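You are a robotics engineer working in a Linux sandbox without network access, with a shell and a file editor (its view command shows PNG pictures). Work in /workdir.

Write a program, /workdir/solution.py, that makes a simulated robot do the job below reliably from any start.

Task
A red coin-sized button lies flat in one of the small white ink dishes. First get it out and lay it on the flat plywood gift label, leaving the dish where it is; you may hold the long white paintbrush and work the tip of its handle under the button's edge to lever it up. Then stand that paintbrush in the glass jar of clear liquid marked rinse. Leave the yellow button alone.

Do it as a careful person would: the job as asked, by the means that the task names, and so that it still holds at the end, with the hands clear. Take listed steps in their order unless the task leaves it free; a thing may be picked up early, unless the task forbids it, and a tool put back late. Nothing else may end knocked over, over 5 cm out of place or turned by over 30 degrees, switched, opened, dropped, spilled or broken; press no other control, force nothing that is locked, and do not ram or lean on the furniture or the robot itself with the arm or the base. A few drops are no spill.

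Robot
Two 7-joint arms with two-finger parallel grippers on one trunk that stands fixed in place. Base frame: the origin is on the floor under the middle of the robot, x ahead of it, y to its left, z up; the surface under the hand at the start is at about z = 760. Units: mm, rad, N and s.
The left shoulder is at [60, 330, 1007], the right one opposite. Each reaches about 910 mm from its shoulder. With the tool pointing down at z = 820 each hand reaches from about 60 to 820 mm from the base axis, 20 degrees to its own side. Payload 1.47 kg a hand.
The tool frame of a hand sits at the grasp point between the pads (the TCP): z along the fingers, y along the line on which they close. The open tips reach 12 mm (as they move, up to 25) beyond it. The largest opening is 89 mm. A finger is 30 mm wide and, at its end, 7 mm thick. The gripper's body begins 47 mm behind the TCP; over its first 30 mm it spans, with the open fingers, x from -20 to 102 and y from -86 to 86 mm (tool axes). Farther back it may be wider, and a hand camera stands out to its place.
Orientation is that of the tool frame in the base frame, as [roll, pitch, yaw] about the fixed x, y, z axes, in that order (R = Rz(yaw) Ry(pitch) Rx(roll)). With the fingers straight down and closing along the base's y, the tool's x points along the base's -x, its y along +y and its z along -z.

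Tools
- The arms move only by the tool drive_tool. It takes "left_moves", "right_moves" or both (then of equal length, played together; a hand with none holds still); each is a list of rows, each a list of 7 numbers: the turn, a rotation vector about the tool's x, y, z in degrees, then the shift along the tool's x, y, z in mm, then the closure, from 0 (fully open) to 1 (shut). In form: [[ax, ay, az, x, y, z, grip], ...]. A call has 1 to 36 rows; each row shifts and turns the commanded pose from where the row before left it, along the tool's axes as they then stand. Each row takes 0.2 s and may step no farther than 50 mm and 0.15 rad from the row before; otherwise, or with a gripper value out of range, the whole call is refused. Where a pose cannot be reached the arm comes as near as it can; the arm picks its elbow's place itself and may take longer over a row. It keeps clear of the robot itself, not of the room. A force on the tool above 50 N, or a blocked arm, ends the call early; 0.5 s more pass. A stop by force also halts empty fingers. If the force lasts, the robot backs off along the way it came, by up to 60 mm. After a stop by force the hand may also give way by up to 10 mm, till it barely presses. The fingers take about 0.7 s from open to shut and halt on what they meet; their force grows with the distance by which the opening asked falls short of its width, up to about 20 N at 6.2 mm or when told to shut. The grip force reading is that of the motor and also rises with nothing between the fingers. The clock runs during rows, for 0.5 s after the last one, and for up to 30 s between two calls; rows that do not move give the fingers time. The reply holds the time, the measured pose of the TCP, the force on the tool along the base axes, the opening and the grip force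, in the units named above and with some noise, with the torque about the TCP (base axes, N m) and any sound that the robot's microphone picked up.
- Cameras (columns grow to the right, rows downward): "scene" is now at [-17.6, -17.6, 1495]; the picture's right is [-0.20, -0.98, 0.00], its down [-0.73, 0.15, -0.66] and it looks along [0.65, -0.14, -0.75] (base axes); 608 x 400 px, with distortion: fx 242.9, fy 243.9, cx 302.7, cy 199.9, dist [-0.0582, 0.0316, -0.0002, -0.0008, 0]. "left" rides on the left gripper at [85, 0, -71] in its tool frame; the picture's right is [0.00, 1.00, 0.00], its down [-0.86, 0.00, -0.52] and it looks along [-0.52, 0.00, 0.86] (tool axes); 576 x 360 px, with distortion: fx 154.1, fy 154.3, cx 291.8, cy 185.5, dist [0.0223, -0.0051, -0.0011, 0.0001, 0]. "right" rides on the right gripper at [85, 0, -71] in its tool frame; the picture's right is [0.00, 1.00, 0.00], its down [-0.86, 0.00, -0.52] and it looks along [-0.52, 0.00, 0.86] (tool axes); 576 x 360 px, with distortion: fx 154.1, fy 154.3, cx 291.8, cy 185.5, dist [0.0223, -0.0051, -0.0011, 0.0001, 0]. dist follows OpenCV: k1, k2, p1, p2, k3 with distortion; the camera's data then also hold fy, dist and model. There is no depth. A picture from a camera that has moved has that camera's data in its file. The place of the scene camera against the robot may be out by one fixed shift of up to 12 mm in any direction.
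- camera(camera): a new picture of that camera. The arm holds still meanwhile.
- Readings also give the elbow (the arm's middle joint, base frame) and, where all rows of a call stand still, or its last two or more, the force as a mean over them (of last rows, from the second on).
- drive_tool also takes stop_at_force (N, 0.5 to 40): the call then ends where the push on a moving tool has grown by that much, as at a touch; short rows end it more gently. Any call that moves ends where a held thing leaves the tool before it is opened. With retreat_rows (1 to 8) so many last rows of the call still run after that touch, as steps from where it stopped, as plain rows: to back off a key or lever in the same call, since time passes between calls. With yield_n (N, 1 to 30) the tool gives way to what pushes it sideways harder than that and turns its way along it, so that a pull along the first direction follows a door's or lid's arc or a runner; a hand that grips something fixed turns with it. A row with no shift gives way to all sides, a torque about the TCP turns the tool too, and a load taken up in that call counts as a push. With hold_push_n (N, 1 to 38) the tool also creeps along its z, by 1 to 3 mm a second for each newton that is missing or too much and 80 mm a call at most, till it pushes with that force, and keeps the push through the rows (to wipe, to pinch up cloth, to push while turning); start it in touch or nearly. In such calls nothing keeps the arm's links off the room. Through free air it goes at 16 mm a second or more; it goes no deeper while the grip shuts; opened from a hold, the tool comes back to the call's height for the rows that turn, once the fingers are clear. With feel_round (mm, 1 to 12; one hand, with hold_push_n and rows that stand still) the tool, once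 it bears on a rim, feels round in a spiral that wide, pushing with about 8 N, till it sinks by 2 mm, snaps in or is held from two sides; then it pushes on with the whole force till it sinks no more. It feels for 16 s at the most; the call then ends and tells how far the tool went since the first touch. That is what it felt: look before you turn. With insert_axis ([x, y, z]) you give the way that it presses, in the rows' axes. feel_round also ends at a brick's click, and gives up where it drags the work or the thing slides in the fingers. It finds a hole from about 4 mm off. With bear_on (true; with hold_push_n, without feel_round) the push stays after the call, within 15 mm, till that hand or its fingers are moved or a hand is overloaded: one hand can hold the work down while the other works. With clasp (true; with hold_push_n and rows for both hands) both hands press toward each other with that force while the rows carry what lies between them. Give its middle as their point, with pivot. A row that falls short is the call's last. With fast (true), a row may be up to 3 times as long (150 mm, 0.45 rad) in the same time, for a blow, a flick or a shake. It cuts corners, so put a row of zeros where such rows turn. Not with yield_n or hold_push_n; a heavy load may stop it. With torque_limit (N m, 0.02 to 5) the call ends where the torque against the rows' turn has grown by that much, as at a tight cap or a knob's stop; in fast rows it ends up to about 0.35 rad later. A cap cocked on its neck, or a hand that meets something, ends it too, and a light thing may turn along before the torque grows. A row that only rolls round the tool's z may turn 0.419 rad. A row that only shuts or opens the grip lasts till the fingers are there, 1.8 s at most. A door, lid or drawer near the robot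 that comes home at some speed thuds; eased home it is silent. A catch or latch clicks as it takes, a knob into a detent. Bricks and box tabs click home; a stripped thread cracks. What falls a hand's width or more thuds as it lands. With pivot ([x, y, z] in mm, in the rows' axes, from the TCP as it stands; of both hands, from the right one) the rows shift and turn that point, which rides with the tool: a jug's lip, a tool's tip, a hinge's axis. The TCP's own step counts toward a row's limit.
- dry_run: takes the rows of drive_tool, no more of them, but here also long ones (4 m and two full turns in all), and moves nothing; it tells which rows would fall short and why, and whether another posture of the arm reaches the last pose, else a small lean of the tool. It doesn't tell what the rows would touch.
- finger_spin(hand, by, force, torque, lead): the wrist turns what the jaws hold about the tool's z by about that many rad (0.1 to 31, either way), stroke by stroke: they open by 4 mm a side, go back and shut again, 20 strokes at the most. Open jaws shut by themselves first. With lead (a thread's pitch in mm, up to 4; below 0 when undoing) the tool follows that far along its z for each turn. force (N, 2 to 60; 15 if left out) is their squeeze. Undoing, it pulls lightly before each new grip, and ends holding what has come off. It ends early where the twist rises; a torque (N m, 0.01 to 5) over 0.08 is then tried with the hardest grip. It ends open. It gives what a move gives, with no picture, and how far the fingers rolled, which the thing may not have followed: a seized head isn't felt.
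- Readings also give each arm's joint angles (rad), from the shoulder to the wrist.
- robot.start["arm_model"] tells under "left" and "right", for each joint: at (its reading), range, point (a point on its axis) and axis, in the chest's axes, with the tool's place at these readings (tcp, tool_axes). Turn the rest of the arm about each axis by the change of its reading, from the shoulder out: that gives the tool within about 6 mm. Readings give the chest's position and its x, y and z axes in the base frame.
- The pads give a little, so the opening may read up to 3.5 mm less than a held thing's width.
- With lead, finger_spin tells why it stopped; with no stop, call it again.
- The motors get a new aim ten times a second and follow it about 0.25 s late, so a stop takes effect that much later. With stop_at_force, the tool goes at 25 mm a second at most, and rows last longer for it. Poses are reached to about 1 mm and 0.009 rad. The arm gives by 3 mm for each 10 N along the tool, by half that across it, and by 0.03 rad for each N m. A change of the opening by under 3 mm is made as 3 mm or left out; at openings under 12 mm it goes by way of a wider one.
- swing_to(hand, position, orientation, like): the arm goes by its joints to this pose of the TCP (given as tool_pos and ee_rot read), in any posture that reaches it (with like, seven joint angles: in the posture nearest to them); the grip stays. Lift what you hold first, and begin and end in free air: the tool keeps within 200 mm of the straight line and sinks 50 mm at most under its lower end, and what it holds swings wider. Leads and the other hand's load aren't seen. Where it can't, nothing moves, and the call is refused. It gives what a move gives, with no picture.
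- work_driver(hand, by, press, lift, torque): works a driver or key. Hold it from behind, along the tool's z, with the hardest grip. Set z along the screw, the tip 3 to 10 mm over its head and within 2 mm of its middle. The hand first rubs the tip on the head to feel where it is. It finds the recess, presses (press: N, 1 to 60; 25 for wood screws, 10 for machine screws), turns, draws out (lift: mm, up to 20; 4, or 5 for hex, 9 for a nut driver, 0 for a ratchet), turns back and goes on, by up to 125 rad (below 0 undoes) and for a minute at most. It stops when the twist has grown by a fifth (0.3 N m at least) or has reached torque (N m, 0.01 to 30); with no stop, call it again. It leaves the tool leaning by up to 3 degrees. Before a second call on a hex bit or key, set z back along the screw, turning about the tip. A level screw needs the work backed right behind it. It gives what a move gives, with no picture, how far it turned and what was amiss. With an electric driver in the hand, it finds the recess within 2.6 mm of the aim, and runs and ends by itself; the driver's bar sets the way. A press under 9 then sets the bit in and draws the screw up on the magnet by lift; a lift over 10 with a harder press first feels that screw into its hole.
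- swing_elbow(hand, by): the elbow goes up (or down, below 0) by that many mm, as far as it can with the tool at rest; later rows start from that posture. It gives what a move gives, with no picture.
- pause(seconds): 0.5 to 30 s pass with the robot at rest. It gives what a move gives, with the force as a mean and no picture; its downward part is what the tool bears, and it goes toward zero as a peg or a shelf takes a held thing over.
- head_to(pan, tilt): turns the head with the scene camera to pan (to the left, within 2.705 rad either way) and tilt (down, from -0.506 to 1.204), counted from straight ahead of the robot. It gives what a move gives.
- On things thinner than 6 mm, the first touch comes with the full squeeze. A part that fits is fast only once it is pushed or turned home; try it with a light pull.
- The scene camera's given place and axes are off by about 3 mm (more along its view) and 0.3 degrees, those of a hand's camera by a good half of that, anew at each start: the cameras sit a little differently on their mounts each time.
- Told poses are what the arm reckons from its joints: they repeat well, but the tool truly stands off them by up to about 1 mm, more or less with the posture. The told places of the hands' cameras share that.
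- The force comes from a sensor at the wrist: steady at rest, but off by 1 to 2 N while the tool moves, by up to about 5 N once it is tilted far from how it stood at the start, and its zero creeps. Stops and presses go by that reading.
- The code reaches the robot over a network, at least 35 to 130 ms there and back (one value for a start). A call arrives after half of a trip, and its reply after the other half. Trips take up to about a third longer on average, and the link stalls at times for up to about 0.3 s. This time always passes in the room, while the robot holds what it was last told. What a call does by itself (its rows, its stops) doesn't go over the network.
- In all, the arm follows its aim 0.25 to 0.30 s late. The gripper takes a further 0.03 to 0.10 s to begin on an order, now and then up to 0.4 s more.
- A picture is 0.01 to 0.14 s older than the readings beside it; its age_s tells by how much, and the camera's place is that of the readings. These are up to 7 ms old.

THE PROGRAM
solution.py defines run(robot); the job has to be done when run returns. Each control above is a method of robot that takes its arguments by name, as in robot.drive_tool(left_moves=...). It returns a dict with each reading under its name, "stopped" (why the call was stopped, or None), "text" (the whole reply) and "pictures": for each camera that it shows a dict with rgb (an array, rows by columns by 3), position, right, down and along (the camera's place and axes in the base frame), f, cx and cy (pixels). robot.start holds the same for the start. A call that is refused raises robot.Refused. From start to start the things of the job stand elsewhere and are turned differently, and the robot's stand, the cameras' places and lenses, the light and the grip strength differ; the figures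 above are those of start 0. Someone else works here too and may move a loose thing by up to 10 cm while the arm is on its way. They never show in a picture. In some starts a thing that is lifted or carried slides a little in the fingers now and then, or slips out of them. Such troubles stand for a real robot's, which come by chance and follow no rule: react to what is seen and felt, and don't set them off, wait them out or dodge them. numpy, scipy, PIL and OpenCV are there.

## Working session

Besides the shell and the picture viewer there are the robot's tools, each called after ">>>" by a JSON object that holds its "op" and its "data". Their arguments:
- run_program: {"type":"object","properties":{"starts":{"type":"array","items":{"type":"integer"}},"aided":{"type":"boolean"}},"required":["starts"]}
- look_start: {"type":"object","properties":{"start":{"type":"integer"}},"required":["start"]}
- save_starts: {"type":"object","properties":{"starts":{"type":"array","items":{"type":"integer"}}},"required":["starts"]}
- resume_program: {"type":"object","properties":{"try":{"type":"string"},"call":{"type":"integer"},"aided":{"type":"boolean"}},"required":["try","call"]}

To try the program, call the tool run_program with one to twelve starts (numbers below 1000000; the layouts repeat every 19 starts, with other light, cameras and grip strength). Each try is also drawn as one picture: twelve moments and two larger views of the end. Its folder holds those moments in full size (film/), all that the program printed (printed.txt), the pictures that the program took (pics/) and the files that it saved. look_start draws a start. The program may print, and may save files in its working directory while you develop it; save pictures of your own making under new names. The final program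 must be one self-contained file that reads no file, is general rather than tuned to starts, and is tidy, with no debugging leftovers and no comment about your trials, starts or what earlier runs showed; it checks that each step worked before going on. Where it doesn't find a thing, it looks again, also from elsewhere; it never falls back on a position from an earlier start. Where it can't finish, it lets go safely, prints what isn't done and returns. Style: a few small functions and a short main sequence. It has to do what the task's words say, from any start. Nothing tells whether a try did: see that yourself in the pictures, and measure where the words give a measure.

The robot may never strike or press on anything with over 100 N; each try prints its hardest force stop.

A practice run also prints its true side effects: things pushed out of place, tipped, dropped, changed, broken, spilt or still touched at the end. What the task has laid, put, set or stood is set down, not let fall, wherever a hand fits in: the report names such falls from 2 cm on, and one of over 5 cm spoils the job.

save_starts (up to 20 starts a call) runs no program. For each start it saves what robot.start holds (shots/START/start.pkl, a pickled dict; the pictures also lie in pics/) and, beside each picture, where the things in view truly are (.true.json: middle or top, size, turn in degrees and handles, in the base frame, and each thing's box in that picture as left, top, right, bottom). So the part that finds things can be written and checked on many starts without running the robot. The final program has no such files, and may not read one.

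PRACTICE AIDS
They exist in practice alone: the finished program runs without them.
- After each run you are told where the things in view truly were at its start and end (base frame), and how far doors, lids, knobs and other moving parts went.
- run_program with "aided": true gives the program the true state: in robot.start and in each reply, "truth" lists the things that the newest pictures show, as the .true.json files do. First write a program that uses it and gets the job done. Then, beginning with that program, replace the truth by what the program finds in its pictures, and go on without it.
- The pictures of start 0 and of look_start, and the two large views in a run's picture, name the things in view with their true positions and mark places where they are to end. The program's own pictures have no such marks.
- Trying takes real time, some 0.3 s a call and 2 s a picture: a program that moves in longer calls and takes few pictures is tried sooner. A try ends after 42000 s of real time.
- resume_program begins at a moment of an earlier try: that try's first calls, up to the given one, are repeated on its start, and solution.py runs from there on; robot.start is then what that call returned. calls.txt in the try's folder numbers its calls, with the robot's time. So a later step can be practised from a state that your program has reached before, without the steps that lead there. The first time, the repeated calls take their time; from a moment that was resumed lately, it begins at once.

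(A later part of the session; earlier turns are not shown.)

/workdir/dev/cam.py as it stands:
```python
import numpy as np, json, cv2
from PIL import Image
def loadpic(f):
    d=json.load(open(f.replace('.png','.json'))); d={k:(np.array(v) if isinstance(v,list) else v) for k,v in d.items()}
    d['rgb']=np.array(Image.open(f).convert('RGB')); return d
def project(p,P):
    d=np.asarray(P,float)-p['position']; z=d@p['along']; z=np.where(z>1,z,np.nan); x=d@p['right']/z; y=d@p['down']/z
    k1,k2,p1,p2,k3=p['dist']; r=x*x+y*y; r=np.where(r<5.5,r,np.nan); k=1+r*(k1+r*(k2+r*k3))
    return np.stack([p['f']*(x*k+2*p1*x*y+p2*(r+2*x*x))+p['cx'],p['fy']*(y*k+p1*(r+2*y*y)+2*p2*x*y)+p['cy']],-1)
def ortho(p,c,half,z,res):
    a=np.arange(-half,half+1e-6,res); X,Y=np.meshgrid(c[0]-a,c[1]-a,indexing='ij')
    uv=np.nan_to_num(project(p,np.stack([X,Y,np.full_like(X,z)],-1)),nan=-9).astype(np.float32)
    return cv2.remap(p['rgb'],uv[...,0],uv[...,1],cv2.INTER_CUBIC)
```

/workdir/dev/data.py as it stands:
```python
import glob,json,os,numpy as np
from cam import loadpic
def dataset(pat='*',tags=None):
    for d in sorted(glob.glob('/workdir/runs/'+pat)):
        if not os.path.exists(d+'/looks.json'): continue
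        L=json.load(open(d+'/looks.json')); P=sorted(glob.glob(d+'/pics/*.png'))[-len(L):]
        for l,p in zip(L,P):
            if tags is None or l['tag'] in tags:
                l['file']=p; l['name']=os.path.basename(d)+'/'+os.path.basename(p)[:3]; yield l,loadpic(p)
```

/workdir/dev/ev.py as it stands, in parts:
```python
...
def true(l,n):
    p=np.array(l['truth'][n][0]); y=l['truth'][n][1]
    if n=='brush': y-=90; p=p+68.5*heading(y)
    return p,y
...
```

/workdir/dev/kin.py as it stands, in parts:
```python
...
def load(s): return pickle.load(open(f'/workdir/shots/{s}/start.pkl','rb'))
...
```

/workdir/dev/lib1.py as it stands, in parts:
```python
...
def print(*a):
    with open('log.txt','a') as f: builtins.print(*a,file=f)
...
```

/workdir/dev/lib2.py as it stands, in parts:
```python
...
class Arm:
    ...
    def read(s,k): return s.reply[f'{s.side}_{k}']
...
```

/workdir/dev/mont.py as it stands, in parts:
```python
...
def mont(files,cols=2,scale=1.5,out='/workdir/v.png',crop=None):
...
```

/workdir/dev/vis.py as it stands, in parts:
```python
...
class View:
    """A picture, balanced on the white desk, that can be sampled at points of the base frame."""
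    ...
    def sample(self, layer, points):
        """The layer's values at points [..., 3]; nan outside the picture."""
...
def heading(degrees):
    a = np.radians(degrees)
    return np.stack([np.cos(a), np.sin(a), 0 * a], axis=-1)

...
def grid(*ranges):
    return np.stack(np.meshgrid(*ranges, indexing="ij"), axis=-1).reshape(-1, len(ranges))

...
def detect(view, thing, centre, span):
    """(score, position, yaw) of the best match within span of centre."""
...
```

```bash
cd /workdir && cat dev/lib2.py | sed -n 1,400p
```

```text
import numpy as np, json
from scipy.spatial.transform import Rotation as Rot
def log(*a):
    with open('log.txt','a') as f: print(*a,file=f)
DESK=760.; TIP=25.; UP=np.array([0,0,1.])
def rot(rpy): return Rot.from_euler('xyz',rpy,degrees=True).as_matrix()
def wrap(a): return (a+180)%360-180
def heading(a): return np.array([np.cos(np.radians(a)),np.sin(np.radians(a)),0])
NAMES={'red two-hole button':'btn','white filbert brush':'brush','plywood gift label':'label','rinse jar':'jar','dish of thinned peach ink':'dish','yellow two-hole button':'yel'}
T={}; LOG=[]
def note(rep,tag=''):
    ch=[]
    for o in rep.get('truth',[]):
        n=NAMES.get(o['name'])
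        if n:
            v=(o['centre'],o['yaw'],o['tilt'])
            if T.get(n)!=v: ch.append(f'{n}{v}')
            T[n]=v
    if ch: log('      T',tag,*ch)
def snap(arm,cam,tag):
    r=arm.robot.camera(camera=cam); note(r,tag)
    LOG.append(dict(cam=cam,tag=tag,truth=dict(T),seen=[NAMES.get(o['name']) for o in r['truth']],pos=arm.pos.tolist(),R=arm.R.tolist(),w=arm.read('gripper_width'))); json.dump(LOG,open('looks.json','w'))
    return r['pictures'][cam]
class Arm:
    def __init__(s,robot,side):
        s.robot,s.side,s.reply,s.opening=robot,side,robot.start,89.
        s.sign=1 if side=='left' else -1
        s.shoulder=np.array([60.,330*s.sign,1007])
    def read(s,k): return s.reply[f'{s.side}_{k}']
    @property
    def pos(s): return np.array(s.read('tool_pos'))
    @property
    def R(s): return rot(np.degrees(s.read('ee_rot')))
    def bearing(s,p): return np.degrees(np.arctan2(p[1]-s.shoulder[1],p[0]-s.shoulder[0]))
    def stretch(s,p,R):
        v=p-247*R[:,2]-s.shoulder; a=v@R[:,2]
        return np.hypot(a,np.sqrt(v@v-a*a)-76)
    def angles(s,p,R,twist=0):
        r,pt,y=Rot.from_matrix(R).as_euler('xyz',degrees=True); mid=s.bearing(p)+twist
        return np.array([r%360,pt,mid+wrap(y-mid)])
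    def rows(s,p,R,step=40):
        p0,a0=s.pos,s.angles(s.pos,s.R,s.sign*np.degrees(s.read('joint angles')[6])); rows=[]
        a=s.angles(p,R); n=int(max(1,np.ceil(np.linalg.norm(p-p0)/step),np.ceil(np.abs(a-a0).sum()/8)))
        P,A=p0,s.R
        for t in np.arange(1,n+1)/n:
            Q,B=p0+t*(p-p0),rot(a0+t*(a-a0))
            if t<1: Q=Q-max(0,s.stretch(Q,B)-644)*heading(s.bearing(Q))
            rows.append([*Rot.from_matrix(A.T@B).as_rotvec(degrees=True),*(A.T@(Q-P)),1-s.opening/89]); P,A=Q,B
        return np.array(rows).tolist()
    def drive(s,rows,**kw):
        s.reply=s.robot.drive_tool(**{s.side+'_moves':rows},**kw)
        extra=[l for l in s.reply['text'].split('\n') if 'sound' in l or 'hear' in l]
        if extra: log('   SOUND',extra)
    def move(s,p,R=None,step=40,**kw):
        R=s.R if R is None else R; p=np.array(p,float)
        rows=s.rows(p,R,step)
        for i in range(0,len(rows),36):
            s.drive(rows[i:i+36],**kw)
            if s.reply['stopped']: break
        log(f"{s.reply['time_s']} {s.side} {p.round(1)} {s.angles(p,R).round()} err {np.linalg.norm(s.pos-p):.1f} {np.degrees(Rot.from_matrix(R.T@s.R).magnitude()):.1f} z {s.pos[2]} w {s.read('gripper_width')} F {s.read('ft_force')} q {np.round(s.read('joint angles'),1)} {(s.reply['stopped'] or '')[:70]}")
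        note(s.reply)
    def grip(s,opening):
        s.opening=opening; s.drive([[0,0,0,0,0,0,1-opening/89]])
        log('grip',s.read('gripper_width'),s.read('finger_force'),s.read('ft_force')); note(s.reply)
    def squeeze(s):
        while s.opening>0 and s.read('gripper_width')<s.opening+2.5: s.grip(max(0,s.opening-3.2))
        s.grip(0)
    def touch(s,depth,clear):
        s.move(s.pos-depth*UP,step=.6,stop_at_force=1.5)
        z=s.pos[2]
        for _ in range(3):
            d=z+clear-s.pos[2]
            if d<.25: break
            s.drive([[0,0,0,*(s.R.T@UP*d),1-s.opening/89]]); log('  back',round(s.pos[2]-z,2))
    def pose(s,p,yaw=None,at=(0,0,TIP),lean=0,limit=643):
        yaw=s.bearing(p) if yaw is None else yaw
        axis=heading(s.bearing(p)-90)
        for l in np.arange(lean,60,.5):
            R=Rot.from_rotvec(axis*l,degrees=True).as_matrix()@rot([180,0,yaw])
            if s.stretch(p-R@at,R)<limit: break
        return p-R@at,R
    def look(s,p,h,tag,lean=0,yaw=None):
        s.move(*s.pose(np.array([p[0],p[1],DESK+h]),yaw,(85,0,-71),lean,630)); return snap(s,s.side,tag)
def P(n): return np.array(T[n][0])
def fix(L,n,h,tag,off=0,lean=0):
    for _ in range(3):
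        p=P(n); L.look(p+off*heading(L.bearing(p)+90),h,tag,lean)
        if np.linalg.norm(p-P(n))<3: break
    return P(n)

def pinch(L,width,depth=14):
    L.touch(depth,.9)
    while L.opening-3.1>width+.3: L.grip(L.opening-3.1)
    L.touch(3,0)
    L.grip(L.opening-3.1)
    if L.read('finger_force')<12: L.grip(L.opening-3.1)
```

```bash
cd /workdir && cat dev/lg.sh; cat dev/tags.py; cat dev/mont.py; cat solution.py | tail -30; cat shots/0/pics/000_left.json; ls shots/0/pics; cat runs/005_start4/log.txt | cut -c1-200 | head -70
```

```text
sed 's/stopped in row [0-9]* ([a-z ]*): the force.*/TOUCH/; s/ q \[[^]]*\]//; s/ left / /; s/  */ /g; s/\.0\([],)]\)/\1/g' runs/$1/log.txt | cut -c1-150
import sys,glob,json
sys.path.insert(0,'/workdir/dev')
from mont import mont
def looks(d):
    L=json.load(open(d+'/looks.json')); P=sorted(glob.glob(d+'/pics/*.png'))[-len(L):]
    return list(zip(L,P))
if __name__=='__main__':
    d=sorted(glob.glob('/workdir/runs/*'+sys.argv[1]))[-1]
    mont([p for l,p in looks(d) if l['tag'] in sys.argv[2:]],3,1)
import sys
from PIL import Image, ImageDraw
def mont(files,cols=2,scale=1.5,out='/workdir/v.png',crop=None):
    ims=[Image.open(f).convert('RGB') for f in files]
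    if crop: ims=[i.crop(crop) for i in ims]
    w=int(max(i.width for i in ims)*scale); h=int(max(i.height for i in ims)*scale)
    W=Image.new('RGB',(w*cols,h*((len(ims)+cols-1)//cols)))
    for k,i in enumerate(ims):
        i=i.resize((int(i.width*scale),int(i.height*scale)),Image.LANCZOS)
        ImageDraw.Draw(i).text((4,4),files[k].replace('/workdir/','').replace('runs/','').replace('pics/',''),fill=(255,0,0))
        W.paste(i,((k%cols)*w,(k//cols)*h))
    W.save(out)
if __name__=='__main__':
    mont(sys.argv[3:],int(sys.argv[1]),float(sys.argv[2]))
        s.move(*s.pose(np.array([p[0],p[1],DESK+h]),yaw,(85,0,-71),lean,630)); return snap(s,s.side,tag)
def P(n): return np.array(T[n][0])
def fix(L,n,h,tag,off=0,lean=0):
    for _ in range(3):
        p=P(n); L.look(p+off*heading(L.bearing(p)+90),h,tag,lean)
        if np.linalg.norm(p-P(n))<3: break
    return P(n)

def pinch(L,width,depth=14):
    L.touch(depth,.9)
    while L.opening-3.1>width+.3: L.grip(L.opening-3.1)
    L.touch(3,0)
    L.grip(L.opening-3.1)
    if L.read('finger_force')<12: L.grip(L.opening-3.1)
def run(robot):
    note(robot.start,'start')
    L=Arm(robot,'left'); L.opening=31; b=P('btn'); log(b)
    far=b[0]>700
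    if far:
        p,R=L.pose(b+8*UP,at=(-8,0,TIP),limit=645)
    else:
        p,R=L.pose(b+8*UP,yaw=47)
    L.move(p+6*UP,R); L.move(p-2*UP,R,step=2); pinch(L,24); snap(L,'left','grip')
    pitch=L.angles(L.pos,R)[1]; hold=L.R.T@(b-L.pos)
    if far: L.grip(0)
    L.move(L.pos+14*UP-3*heading(L.bearing(b)),step=3)
    g=np.array([515,79,761.] if far else [297,102,761.])
    L.move(*L.pose(b+40*UP,lean=-pitch,yaw=None if far else 47))
    R=rot([180,pitch,L.bearing(g)]); L.move(g+40*UP-R@hold,R,step=20); L.move(g+10*UP-R@hold,R,step=10); snap(L,'left','label_hover')
    L.touch(12,0); L.grip(26.5); L.move(L.pos+1*UP); L.grip(30); L.move(L.pos+20*UP,step=5);L.move(L.pos+70*UP); snap(L,'left','done')
{"position": [359.2, 130.5, 1120.2], "right": [-0.0007, 1.0, 0.0016], "down": [0.856, -0.0002, 0.5168], "along": [0.5168, 0.0017, -0.856], "f": 154.1, "cx": 291.8, "cy": 185.5, "fy": 154.3, "dist": [0.0223, -0.0051, -0.0011, 0.0001, 0], "model": "radial", "age_s": 0.019}000_left.json
000_left.png
000_left.true.json
000_right.json
000_right.png
000_right.true.json
000_scene.json
000_scene.png
000_scene.true.json
      T start btn([699.0, 84.0, 768.0], -90.0, 0) label([297.0, 102.0, 761.0], 107.0, 0) brush([661.0, 27.0, 767.0], 47.0, 89) jar([277.0, -80.0, 792.0], -55.0, 0) yel([350.0, -50.0, 762.0], -90.0, 0)
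4.0 right [ 200. -600. 1080.] [180.   0.  90.] err 1.3 0.3 z 1079.9 w 88.8 F [0.1, 0.2, -0.1] q [ 0.2 -1.  -0.7  2.2 -0.6  1.8 -1.9] 
9.2 left [ 528.2   21.  1036. ] [180. -30. -33.] err 0.7 0.2 z 1035.9 w 88.8 F [0.2, 0.0, -0.3] q [ 1.  -0.1 -0.4  2.1 -0.   0.6  0. ] 
12.1 left [235.7 160.9 879. ] [180.  -0. -44.] err 1.2 0.4 z 879.3 w 88.8 F [0.0, 0.2, -0.4] q [ 1.  -0.8 -0.2  2.9 -0.2  1.   0.2] 
14.3 left [288.3  21.1 909. ] [180.   0. -54.] err 1.3 0.6 z 908.7 w 88.8 F [0.0, 0.3, -0.3] q [ 1.2 -0.2 -0.2  2.4 -0.1  0.9  0. ] 
grip 30.8 0.1 [0.1, 0.2, -0.4]
19.0 left [639.5 106.9 899.4] [180. -15. -21.] err 1.6 0.4 z 900.8 w 30.8 F [0.0, 0.0, -0.5] q [ 0.8  0.4 -0.5  1.8  0.3  0.7 -0.2] 
20.2 left [619.7 114.5 829. ] [180.   0. -21.] err 0.6 0.3 z 829.0 w 30.8 F [0.1, -0.6, -0.1] q [ 0.7  0.6 -0.4  1.6  0.3  0.9 -0.2] 
22.4 left [699.  84. 813.] [180.   0. -21.] err 0.7 0.2 z 812.6 w 30.8 F [0.2, 0.3, -0.3] q [ 0.6  1.  -0.4  1.1  0.3  1.2 -0.1] 
25.0 left [699.  84. 798.] [180.   0. -21.] err 1.8 0.2 z 799.6 w 30.8 F [-0.1, 0.4, -0.3] q [ 0.6  1.  -0.4  1.1  0.4  1.1 -0.2] 
28.9 left [698.8  84.7 785.6] [180.  -0. -21.] err 4.6 0.1 z 790.2 w 30.8 F [-0.1, 0.0, 0.4] q [ 0.6  1.  -0.4  1.1  0.4  1.1 -0.2] stopped in row 17 (left hand): the force on the tool changed by as m
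      T  btn([699.0, 84.0, 767.0], -90.0, 0)
  back 0.1
  back 1.3
grip 27.9 0.1 [0.0, 0.3, -0.1]
      T  btn([699.0, 84.0, 768.0], -90.0, 0)
grip 24.8 0.2 [-0.1, 0.1, -0.1]
      T  btn([699.0, 85.0, 768.0], -90.0, 0)
grip 24.1 18.4 [0.1, 0.3, 0.0]
grip 24.1 27.2 [0.0, 0.3, -0.2]
37.4 left [699.2  84.7 805.5] [180.  -0. -21.] err 0.6 0.0 z 805.1 w 24.1 F [0.2, 0.2, -0.5] q [ 0.6  1.  -0.4  1.1  0.4  1.1 -0.2] 
      T  btn([699.0, 85.0, 781.0], -90.0, 0)
38.5 left [699.  84. 883.] [180.   0. -21.] err 0.1 0.1 z 882.9 w 23.7 F [0.0, 0.0, -0.3] q [ 0.6  0.9 -0.4  1.   0.3  1.3 -0.1] 
      T  btn([699.0, 84.0, 859.0], -102.0, 0)
39.9 left [235.7 160.9 879. ] [180.  -0. -44.] err 351.4 17.2 z 882.7 w 0.0 F [0.4, 0.5, -0.6] q [ 0.8  0.4 -0.4  1.7  0.2  1.  -0.2] stopped in row 4 (left hand): the held thing left the tool; the co
      T  btn([625.0, 86.0, 764.0], -108.0, 0)
RETRY button
41.0 left [582.3 103.1 925. ] [180.   0. -23.] err 0.5 0.4 z 924.6 w 0.0 F [0.1, 0.1, -0.1] q [ 0.8  0.4 -0.4  1.7  0.2  1.1 -0.1] 
42.7 left [ 528.2   21.  1036. ] [180. -30. -33.] err 1.1 0.5 z 1036.3 w 0.0 F [-0.1, 0.3, -0.5] q [ 1.  -0.1 -0.4  2.1 -0.1  0.6  0. ] 
grip 30.8 0.1 [-0.1, 0.3, -0.6]
45.6 left [566.5 111.3 899.4] [180. -15. -23.] err 1.0 0.6 z 899.1 w 30.8 F [-0.2, 0.2, -0.3] q [ 0.8  0.2 -0.4  2.1  0.2  0.6 -0.1] 
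46.7 left [547.  119.7 829. ] [180.   0. -23.] err 1.0 0.5 z 829.5 w 30.8 F [0.1, 0.2, -0.6] q [ 0.8  0.4 -0.4  2.   0.2  0.8 -0.1] 
48.0 left [625.  86. 809.] [180.   0. -23.] err 1.1 0.4 z 808.1 w 30.8 F [0.3, -0.1, -0.2] q [ 0.7  0.7 -0.4  1.6  0.3  0.9 -0.2] 
50.3 left [625.  86. 794.] [180.   0. -23.] err 1.1 0.3 z 794.6 w 30.8 F [-0.1, 0.6, 1.5] q [ 0.7  0.7 -0.3  1.6  0.3  0.9 -0.2] 
      T  brush([660.0, 27.0, 767.0], 46.0, 89)
51.3 left [625.9  85.8 780.6] [180.  -0. -23.] err 14.1 0.1 z 794.7 w 30.8 F [-0.4, 0.6, 0.6] q [ 0.7  0.7 -0.3  1.6  0.3  0.9 -0.2] stopped in row 2 (left hand): the force on the tool changed by as m
  back 0.9
grip 27.9 0.0 [0.1, 0.2, -0.5]
      T  brush([659.0, 27.0, 767.0], 46.0, 89)
grip 24.8 0.1 [0.0, 0.3, -0.6]
grip 20.8 0.1 [0.0, 0.4, -0.7]
grip 17.9 0.0 [-0.1, 0.3, -0.5]
grip 14.8 0.1 [0.0, 0.5, -0.6]
grip 12.0 0.0 [-0.1, 0.4, -0.6]
grip 8.1 0.1 [0.0, 0.4, -0.5]
grip 6.0 0.0 [-0.1, 0.5, -0.5]
grip 3.2 0.1 [0.1, 0.5, -0.6]
grip 0.0 22.6 [0.1, 0.5, -0.5]
grip 0.0 22.9 [0.1, 0.5, -0.5]
67.0 left [625.6  85.8 809.6] [180.  -0. -23.] err 0.8 0.0 z 809.6 w 0.0 F [0.2, 0.1, -0.2] q [ 0.7  0.7 -0.4  1.6  0.3  0.9 -0.2] 
68.0 left [625.  86. 879.] [180.   0. -23.] err 0.8 0.3 z 878.6 w 0.0 F [0.2, 0.3, -0.9] q [ 0.7  0.6 -0.4  1.5  0.2  1.1 -0.1] 
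RETRY button
69.2 left [624.7  86.6 925. ] [180.   0. -23.] err 1.1 0.3 z 926.1 w 0.0 F [-0.4, 0.1, -0.1] q [ 0.7  0.6 -0.4  1.4  0.2  1.2 -0.1] 
71.2 left [ 528.2   21.  1036. ] [180. -30. -33.] err 1.3 0.1 z 1035.0 w 0.0 F [0.3, 0.4, -0.4] q [ 0.9 -0.1 -0.3  2.1 -0.   0.6  0. ] 
grip 30.8 0.1 [0.4, 0.5, -0.3]
74.1 left [566.5 111.3 899.4] [180. -15. -23.] err 0.6 0.4 z 899.5 w 30.8 F [-0.2, 0.5, -0.1] q [ 0.8  0.2 -0.4  2.1  0.1  0.6 -0.1] 
75.2 left [547.  119.7 829. ] [180.   0. -23.] err 0.6 0.3 z 829.5 w 30.8 F [0.2, 0.0, -0.3] q [ 0.8  0.4 -0.4  2.   0.2  0.8 -0.1] 
76.5 left [625.  86. 809.] [180.   0. -23.] err 0.7 0.4 z 809.1 w 30.8 F [0.2, 0.3, -0.2] q [ 0.7  0.7 -0.3  1.6  0.3  0.9 -0.2] 
78.8 left [625.  86. 794.] [180.   0. -23.] err 1.1 0.4 z 794.6 w 30.8 F [0.1, 0.7, 1.8] q [ 0.7  0.7 -0.3  1.6  0.3  0.9 -0.2] 
      T  brush([659.0, 26.0, 767.0], 46.0, 89)
80.0 left [625.8  85.5 780.6] [180.  -0. -23.] err 14.2 0.1 z 794.8 w 30.8 F [-0.1, 0.4, 1.1] q [ 0.7  0.7 -0.3  1.6  0.3  0.9 -0.2] stopped in row 3 (left hand): the force on the tool changed by as m
      T  brush([658.0, 26.0, 768.0], 46.0, 88)
  back 0.0
  back 1.1
grip 27.9 0.1 [0.2, 0.1, -0.3]
      T  brush([658.0, 26.0, 767.0], 45.0, 89)
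grip 24.8 0.0 [0.2, -0.1, -0.3]
grip 20.8 0.0 [0.3, 0.0, -0.3]
grip 17.9 0.1 [0.2, -0.1, -0.3]
grip 14.8 0.0 [0.3, -0.1, -0.3]
```

View /workdir/start0/pics/000_left.png

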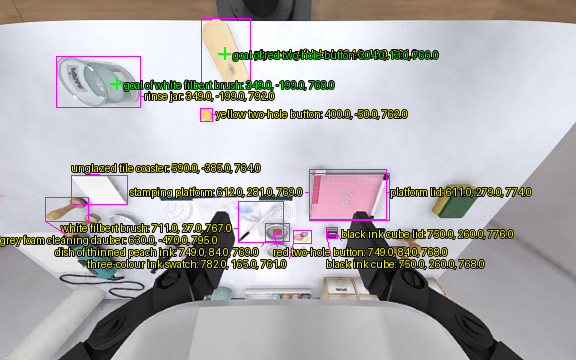

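View /workdir/start0/pics/000_scene.png

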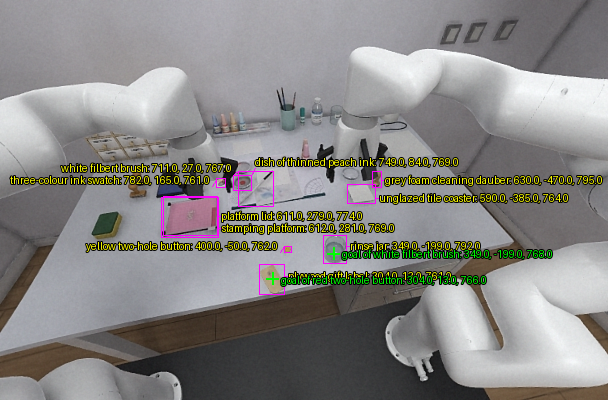

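```bash
cd /workdir/dev && cat > cal.py <<'EOF'
import sys,pickle,glob,os
from data import *; from vis import *; from ev import true,TH
from scipy.spatial.transform import Rotation as Rot
np.set_printoptions(precision=1,suppress=True,linewidth=200)
def truth_offset(run):
    A=[];B=[]
    for n,tags in (('btn',['btn_far','btn','btn_hover']),('label',['label']),('brush',['brush_far'])):
        for tag in tags:
            for l,p in list(dataset(run,[tag]))[:1]:
                g,y=true(l,n); s,at,yaw=detect(View(p),TH[n],g,20)
                R=np.array(l['R']); d=at-p['position']; 
                M=np.array([[1,0,-d[0]/d[2]],[0,1,-d[1]/d[2]]])@R
                w=1 if n=='btn' else .4
                A.append(M*w);B.append((g-at)[:2]*w)
    A=np.concatenate(A);B=np.concatenate(B); x=np.linalg.lstsq(A,B,rcond=None)[0]
    return x,np.abs(A@x-B).max()
def finger_offset(pic,pos,R,outer=51,tip=10.5,x=15):
    v=View(pic); lay=np.clip(v.light,0,.6)
    edge=[(outer,tip-d,1,0) for d in (3,6,9,12)]+[(outer-d,tip,0,1) for d in (1,2,3,4)]
    def pts(k): return np.array([(x,s*(y+k*ny),z+k*nz) for s in (1,-1) for y,z,ny,nz in edge])
    off=grid(*[np.arange(-5,5.1,.33)]*3)
    sc=(v.sample(lay,pos+(pts(1)-off[:,None])@R.T)-v.sample(lay,pos+(pts(-1)-off[:,None])@R.T)).mean(axis=1)
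    w=np.clip(sc-.92*sc.max(),0,None)
    return sc.max(),w@off/w.sum()
if __name__=='__main__':
    for d in sorted(glob.glob('/workdir/runs/00[35]*')):
        run=os.path.basename(d); k=run.split('start')[1]
        x,e=truth_offset(run)
        st=pickle.load(open(f'/workdir/shots/{k}/start.pkl','rb'))
        R=Rot.from_euler('xyz',st['left_ee_rot']).as_matrix(); pos=np.array(st['left_tool_pos'])
        s,o=finger_offset(st['pictures']['left'],pos,R)
        print(run,x,round(e,1),round(s,2),o,o-x)
EOF
python3 cal.py
```

```text
Traceback (most recent call last):
  File "/workdir/dev/cal.py", line 28, in <module>
    x,e=truth_offset(run)
        ~~~~~~~~~~~~^^^^^
  File "/workdir/dev/cal.py", line 11, in truth_offset
    R=np.array(l['R']); d=at-p['position'];
               ~^^^^^
KeyError: 'R'
```

```bash
cd /workdir/dev && python3 - <<'EOF'
import re
s=open('cal.py').read()
s=s.replace("R=np.array(l['R']);","R=camR(p);")
s=s.replace("def truth_offset","def camR(p):\n    C=np.c_[p['right'],p['down'],p['along']]; Ct=np.array([[0,1,0],[-.856,0,-.517],[-.517,0,.856]]).T\n    return C@Ct.T\ndef truth_offset")
open('cal.py','w').write(s)
EOF
python3 cal.py
```

```text
003_start0 [ 1.5  1.3 -2.5] 0.4 0.37 [ 0.6  0.6 -1.1] [-0.9 -0.7  1.5]
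003_start1 [-1.6  3.4  2.2] 0.4 0.39 [-2.6  3.6  4.6] [-1.   0.2  2.4]
005_start11 [ 0.3  1.7 -1.9] 0.8 0.4 [-0.5  0.9  0.2] [-0.9 -0.9  2.1]
005_start13 [ 1.6 -0.5 -3.4] 0.7 0.39 [ 1.2  0.1 -1.6] [-0.4  0.6  1.9]
005_start15 [-0.5  1.6 -0.2] 0.6 0.34 [-1.5  1.5  1.1] [-1.  -0.1  1.4]
005_start16 [-1.3  1.3  0.8] 0.7 0.38 [-2.9  1.5  2. ] [-1.6  0.2  1.2]
005_start2 [ 2.   1.7 -2.7] 0.6 0.37 [ 1.4  0.3 -0.8] [-0.6 -1.3  1.9]
005_start4 [-0.1  0.8 -2.3] 0.9 0.32 [-0.8  1.2 -0.7] [-0.8  0.4  1.6]
005_start5 [ 1.5 -0.1 -2.2] 0.8 0.36 [ 0.2 -0.1  1.1] [-1.4  0.   3.3]
005_start8 [-1.8  2.5  0.7] 0.7 0.37 [-1.9  1.9  1.7] [-0.  -0.6  1.1]
```

```bash
cd /workdir/dev && cat > cal2.py <<'EOF'
from cal import *
for k in range(19):
    st=pickle.load(open(f'/workdir/shots/{k}/start.pkl','rb')); out=[]
    for side in ('left','right'):
        R=Rot.from_euler('xyz',st[side+'_ee_rot']).as_matrix(); pos=np.array(st[side+'_tool_pos'])
        s,o=finger_offset(st['pictures'][side],pos,R,51,8.8,16); out+=[round(s,2),o]
    for run in glob.glob(f'/workdir/runs/005_start{k}'):
        for l,p in dataset(os.path.basename(run),['wide','label','jar']):
            if l['w']>88:
                s,o=finger_offset(p,np.array(l['pos']),np.array(l['R']),51,8.8,16); out+=['|',round(s,2),o]
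    print(k,*out)
EOF
python3 cal2.py
```

```text
0 0.36 [ 1.6  0.6 -2.8] 0.37 [ 1.9  0.8 -2.9]
1 0.39 [-1.7  3.6  3.1] 0.37 [ 1.5 -0.2 -4.3]
2 0.37 [ 2.4  0.4 -2.5] 0.36 [-0.6  1.8 -1.7] | 0.34 [ 2.1 -0.1 -2.7] | 0.23 [ 1.8  0.4 -2.1] | 0.35 [ 2.6  0.4 -2.6]
3 0.4 [-1.5 -0.1  1.7] 0.33 [-2.4  2.7  0.2]
4 0.32 [ 0.2  1.2 -2.4] 0.4 [-1.5  0.9 -0.7] | 0.35 [-0.2  1.4 -2.2] | 0.27 [-0.6  1.3 -1.6] | 0.23 [-0.3  1.1 -1.9]
5 0.36 [ 1.2 -0.1 -0.7] 0.4 [-1.3  1.2 -0.6] | 0.34 [ 1.3 -0.4 -0.5] | 0.22 [ 0.2 -0.5 -0.4] | 0.35 [ 1.  -0.2 -0.2]
6 0.39 [ 3.1  2.  -1.6] 0.39 [-1.6 -0.2  1.8]
7 0.36 [-0.8  0.5  0.6] 0.4 [-0.9  0.7 -2. ]
8 0.37 [-0.9  1.9  0. ] 0.39 [-1.2  1.1 -2.1] | 0.34 [-1.   1.9  0.2] | 0.36 [-1.3  1.9  0.5] | 0.36 [-0.6  1.6 -0.4]
9 0.34 [ 0.4 -0.6  0.9] 0.4 [-1.3 -1.5 -0.3]
10 0.4 [ 0.2  0.1 -1.1] 0.39 [ 0.3  1.4 -1.5]
11 0.4 [ 0.5  0.9 -1.6] 0.39 [-0.  -1.8 -4.7] | 0.38 [ 0.   1.  -1.4] | 0.36 [ 0.3  1.5 -1. ] | 0.26 [-0.   0.7 -1.1]
12 0.34 [-1.4 -0.7  2.3] 0.39 [-0.9 -1.  -2.3]
13 0.38 [ 2.2  0.1 -3.3] 0.38 [-0.6  1.4  0.8] | 0.34 [ 2.  -0.3 -3.5] | 0.33 [ 1.8 -0.2 -3.6] | 0.26 [ 2.6  0.6 -4.7]
14 0.37 [-2.   1.4 -0.1] 0.39 [-0.  -1.6 -0.3]
15 0.34 [-0.5  1.5 -0.6] 0.33 [-1.5 -1.   0.6] | 0.33 [-0.   1.6 -0.9] | 0.19 [-4.2 -2.7  4. ] | 0.25 [ 0.9  1.8 -2.1]
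16 0.38 [-1.9  1.5  0.3] 0.4 [-1.5 -0.6 -0.6] | 0.39 [-1.8  1.1  0.4] | 0.4 [-1.2  1.5  0.9] | 0.39 [-1.8  0.6  0. ]
17 0.4 [ 1.5  0.2 -0.8] 0.35 [ 1.2  2.  -4.4]
18 0.38 [-1.   0.4 -0.7] 0.37 [-0.1 -0.1 -4.6]
```

```bash
cd /workdir/dev
python3 - <<'EOF'
from data import *; from mont import mont
f=[]
for run in ('005_start2','005_start11','005_start15'):
    for tag in ('brush_up','jar_above','jar_back'):
        f+=[l['file'] for l,p in dataset(run,[tag])][:1]
mont(f,3,1)
EOF
```

```text
(no output)
```

View /workdir/v.png

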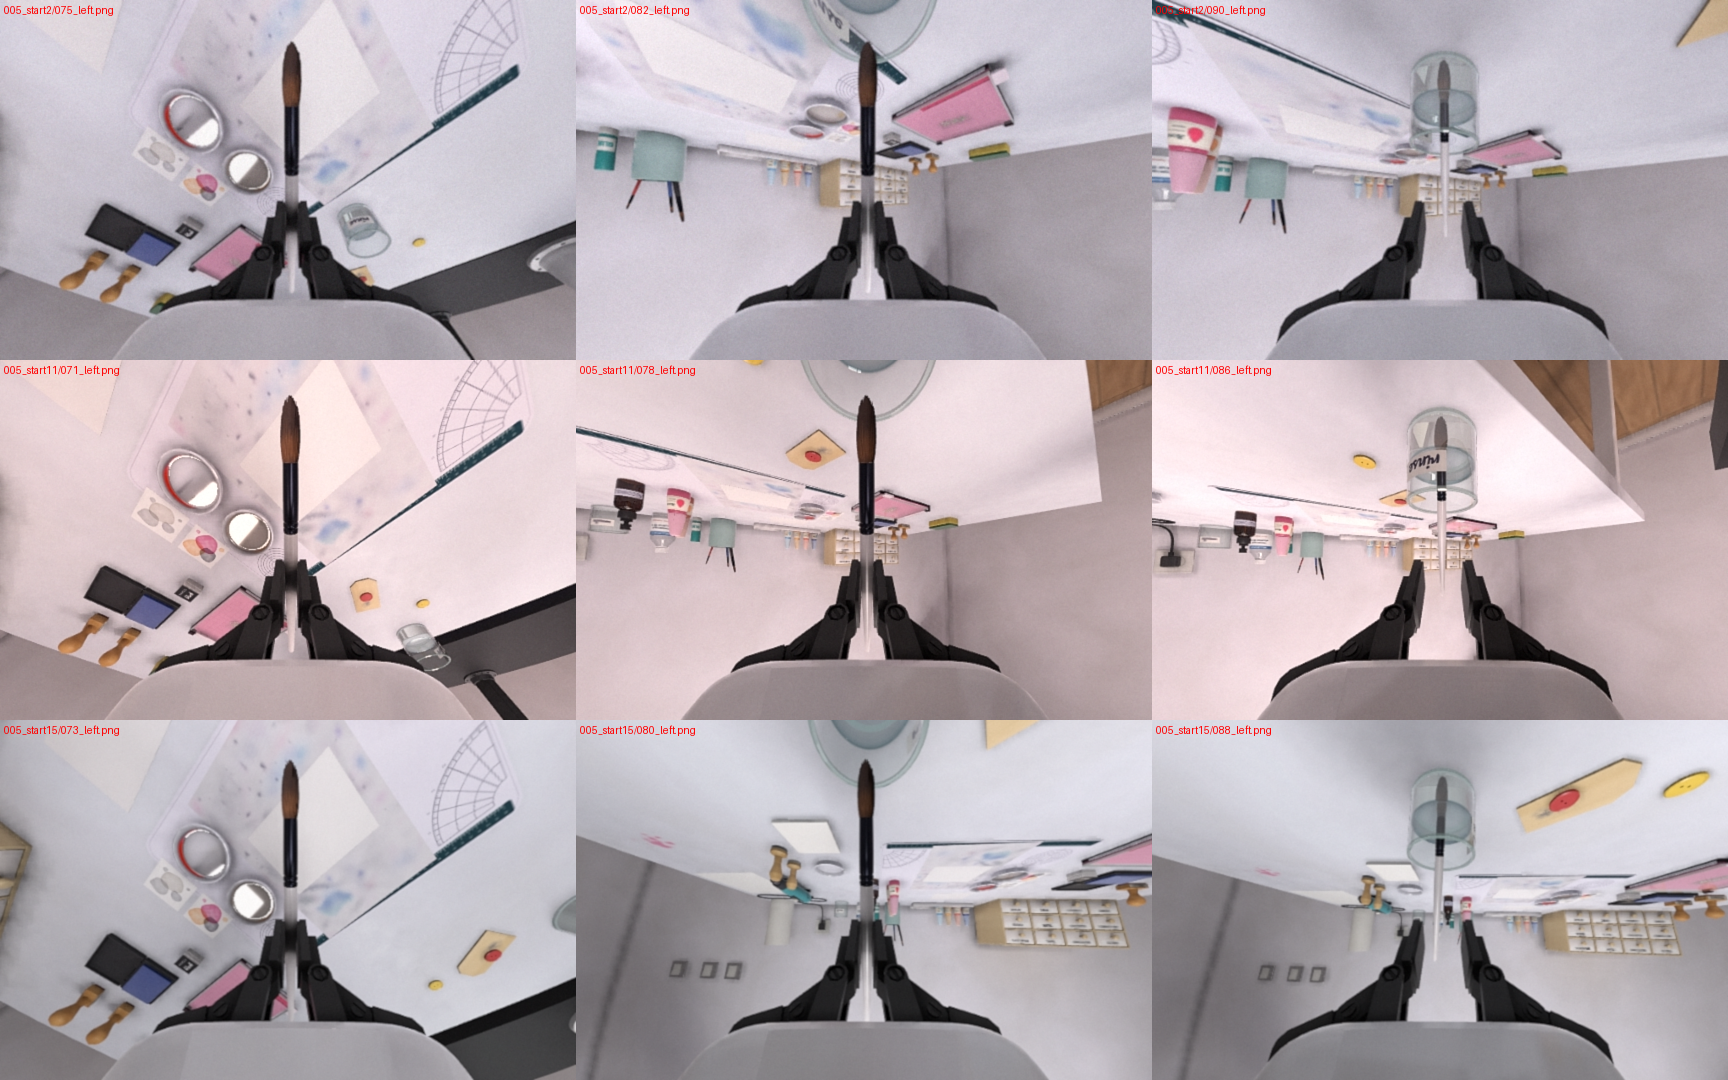

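```bash
cd /workdir/dev && python3 - <<'EOF'
import json,numpy as np,glob
N={'red two-hole button':'btn','white filbert brush':'brush','plywood gift label':'label','rinse jar':'jar'}
for k in range(19):
    T={}
    for f in glob.glob(f'/workdir/shots/{k}/pics/*.true.json'):
        d=json.load(open(f)); d=d if isinstance(d,list) else d.get('things',d)
        for o in d:
            if o['name'] in N: T[N[o['name']]]=np.array(o['centre'][:2])
    print(k,*[f"{n}{T[n].astype(int)} L{np.hypot(*(T[n]-[60,330])):.0f} R{np.hypot(*(T[n]-[60,-330])):.0f}" for n in ('btn','label','jar') if n in T])
EOF
```

```text
0 btn[749  84] L732 R804 label[304  13] L400 R421 jar[ 349 -199] L603 R317
1 btn[749  34] L750 R779 label[314 -16] L429 R404 jar[ 489 -179] L666 R455
2 btn[699  34] L704 R735 label[311  58] L370 R462 jar[501 -38] L574 R529
3 btn[749  84] L732 R804 label[343  89] L372 R506 jar[ 472 -100] L596 R472
4 btn[699  84] L685 R761 label[297 102] L329 R493 jar[277 -80] L464 R331
5 btn[699 134] L668 R790 label[360 258] L309 R660 jar[473  55] L496 R565
6 btn[699 134] L668 R790 label[382 304] L323 R711 jar[504  50] L525 R584
7 btn[699 134] L668 R790 label[334 182] L311 R581 jar[ 387 -162] L591 R368
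8 btn[749  84] L732 R804 label[557  -5] L599 R594 jar[ 477 -344] L793 R417
9 btn[749 134] L716 R831 label[325  23] L406 R441 jar[ 460 -177] L646 R428
10 btn[749  34] L750 R779 label[484  73] L496 R585 jar[ 346 -110] L525 R361
11 btn[749 134] L716 R831 label[498  74] L507 R596 jar[320  58] L376 R467
12 btn[749  84] L732 R804 label[427 221] L383 R662 jar[ 514 -270] L752 R458
13 btn[699  84] L685 R761 label[449 -19] L523 R498 jar[392 111] L398 R552
14 btn[749 134] L716 R831 label[337 142] L335 R547 jar[536  39] L558 R602
15 btn[749  34] L750 R779 label[ 416 -188] L629 R383 jar[ 408 -318] L736 R348
16 btn[749  34] L750 R779 label[515  79] L520 R612 jar[ 486 -339] L793 R426
17 btn[749  84] L732 R804 label[432  37] L474 R523 jar[485 -89] L597 R489
18 btn[699  34] L704 R735 label[418 233] L371 R667 jar[ 475 -236] L702 R426
```

```bash
cd /workdir/dev && python3 - <<'EOF'
import pickle
st=pickle.load(open('/workdir/shots/0/start.pkl','rb'))
print([j['range'] for j in st['arm_model']['left']['joints']] if 'joints' in st['arm_model']['left'] else st['arm_model']['left'].keys())
from data import *; from mont import mont
f=[l['file'] for l,p in dataset('005*',['end'])]+[l['file'] for l,p in dataset('005_start2',['jar_in'])]
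mont(f,3,1)
EOF
for r in 005_start2 005_start8; do sh lg.sh $r | tail -16; done
```

```text
dict_keys(['at', 'range', 'point', 'axis', 'slides', 'tcp', 'tool_axes'])sed: can't read runs/005_start2/log.txt: No such file or directory
sed: can't read runs/005_start8/log.txt: No such file or directory
```

View /workdir/v.png

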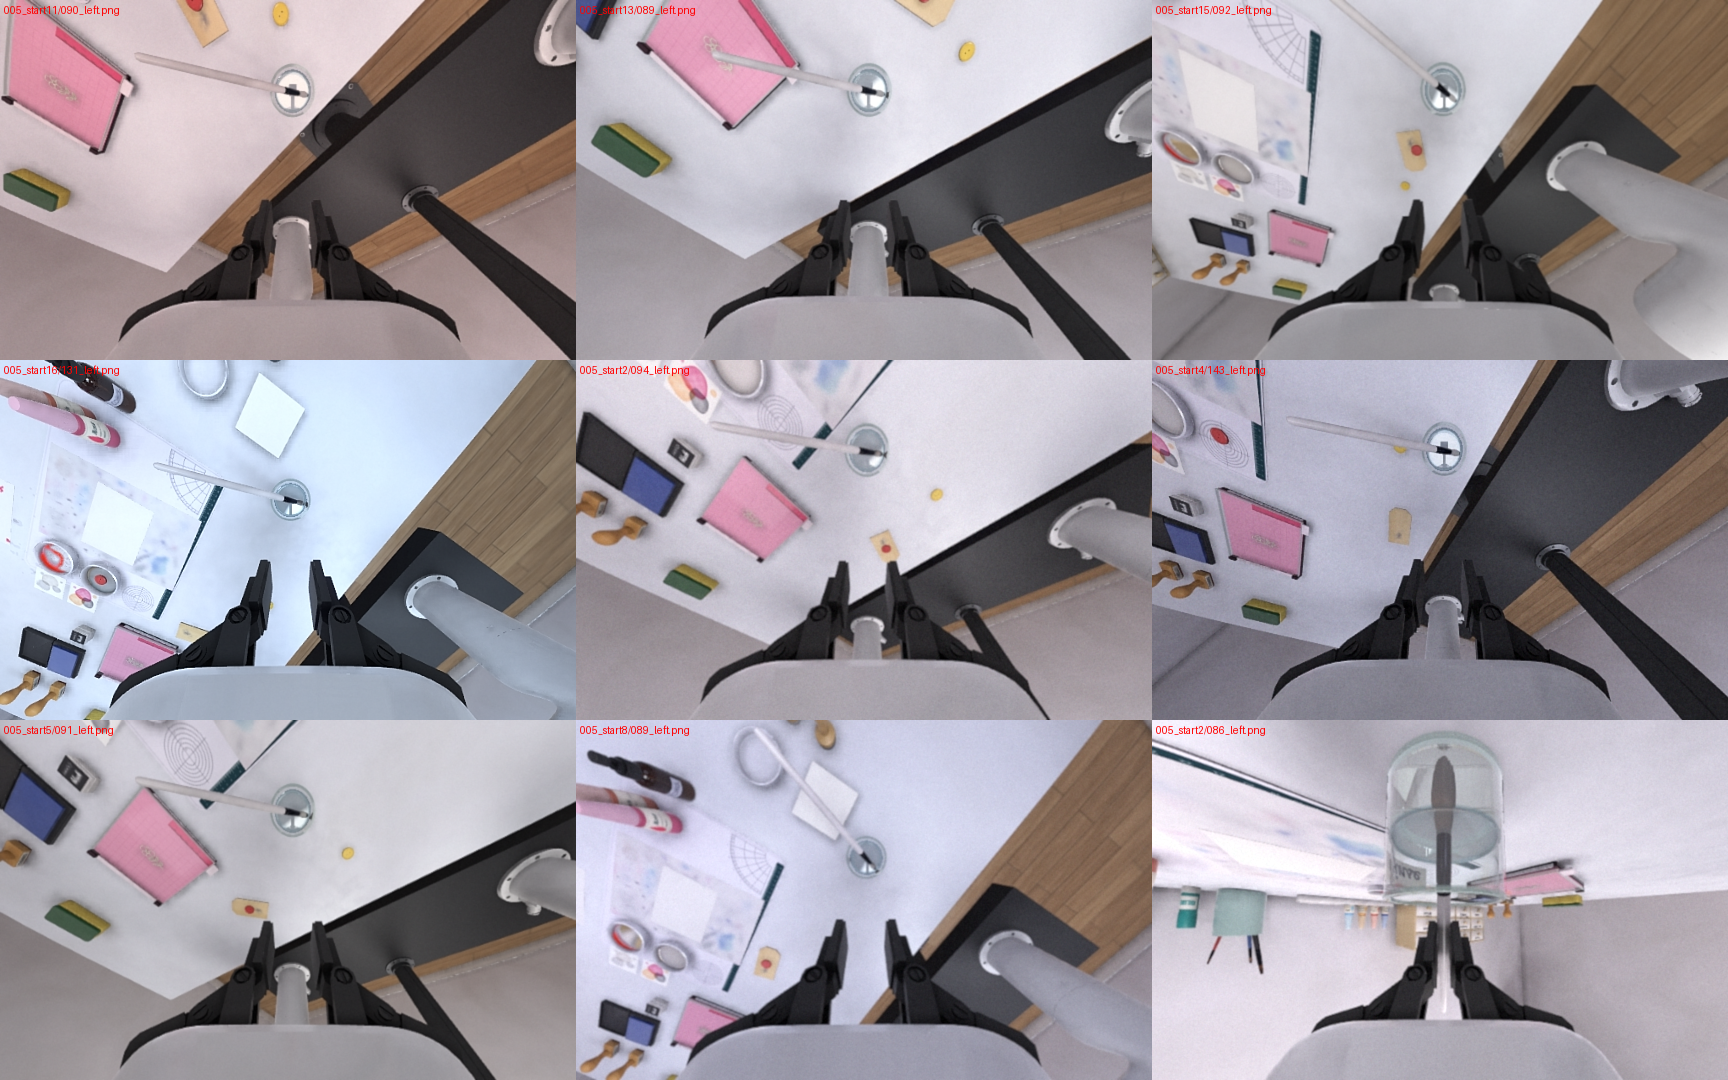

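```bash
cd /workdir/dev && python3 - <<'EOF'
import pickle,numpy as np
st=pickle.load(open('/workdir/shots/0/start.pkl','rb'))
print(st['arm_model']['left']['range'])
from cal import *
import matplotlib; matplotlib.use('Agg'); import matplotlib.pyplot as plt
fig,ax=plt.subplots(2,1,figsize=(14,8))
for d in sorted(glob.glob('/workdir/runs/005*')):
    run=os.path.basename(d); k=run.split('start')[1]
    st=pickle.load(open(f'/workdir/shots/{k}/start.pkl','rb'))
    o=finger_offset(st['pictures']['left'],np.array(st['left_tool_pos']),Rot.from_euler('xyz',st['left_ee_rot']).as_matrix(),51,8.8,16)[1]
    for l,p in dataset(run,['brush_up','jar_above']):
        R=np.array(l['R']); pos=np.array(l['pos']); p['position']=p['position']+R@o
        c,yaw,tilt=l['truth']['brush']; ct=R.T@(np.array(c)-pos)
        if l['tag']=='brush_up':
            a=R.T@(heading(yaw-90)*np.sin(np.radians(tilt))-UP*np.cos(np.radians(tilt)))
            print(run,ct,np.degrees(np.arcsin(a[2])).round(1),tilt,np.degrees(np.arccos(-R[2,2])).round(1)); ct0=ct
        v=View(p); s=np.arange(25,125,.5); pts=pos+(ct0+s[:,None]*a)@R.T
        ax[0].plot(s,v.sample(v.light,pts)); ax[1].plot(s,v.sample(v.brown,pts))
for a in ax: a.grid(); a.set_xticks(range(25,126,5))
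plt.tight_layout(); plt.savefig('/workdir/v.png',dpi=80)
EOF
```

```text
[[-3.05433, 3.05433], [-2.02458, 2.05949], [-3.05433, 3.05433], [-0.05236, 3.15905], [-3.05433, 3.05433], [-1.65806, 3.10669], [-3.05433, 3.05433]]Traceback (most recent call last):
  File "<stdin>", line 5, in <module>
ModuleNotFoundError: No module named 'matplotlib'
```

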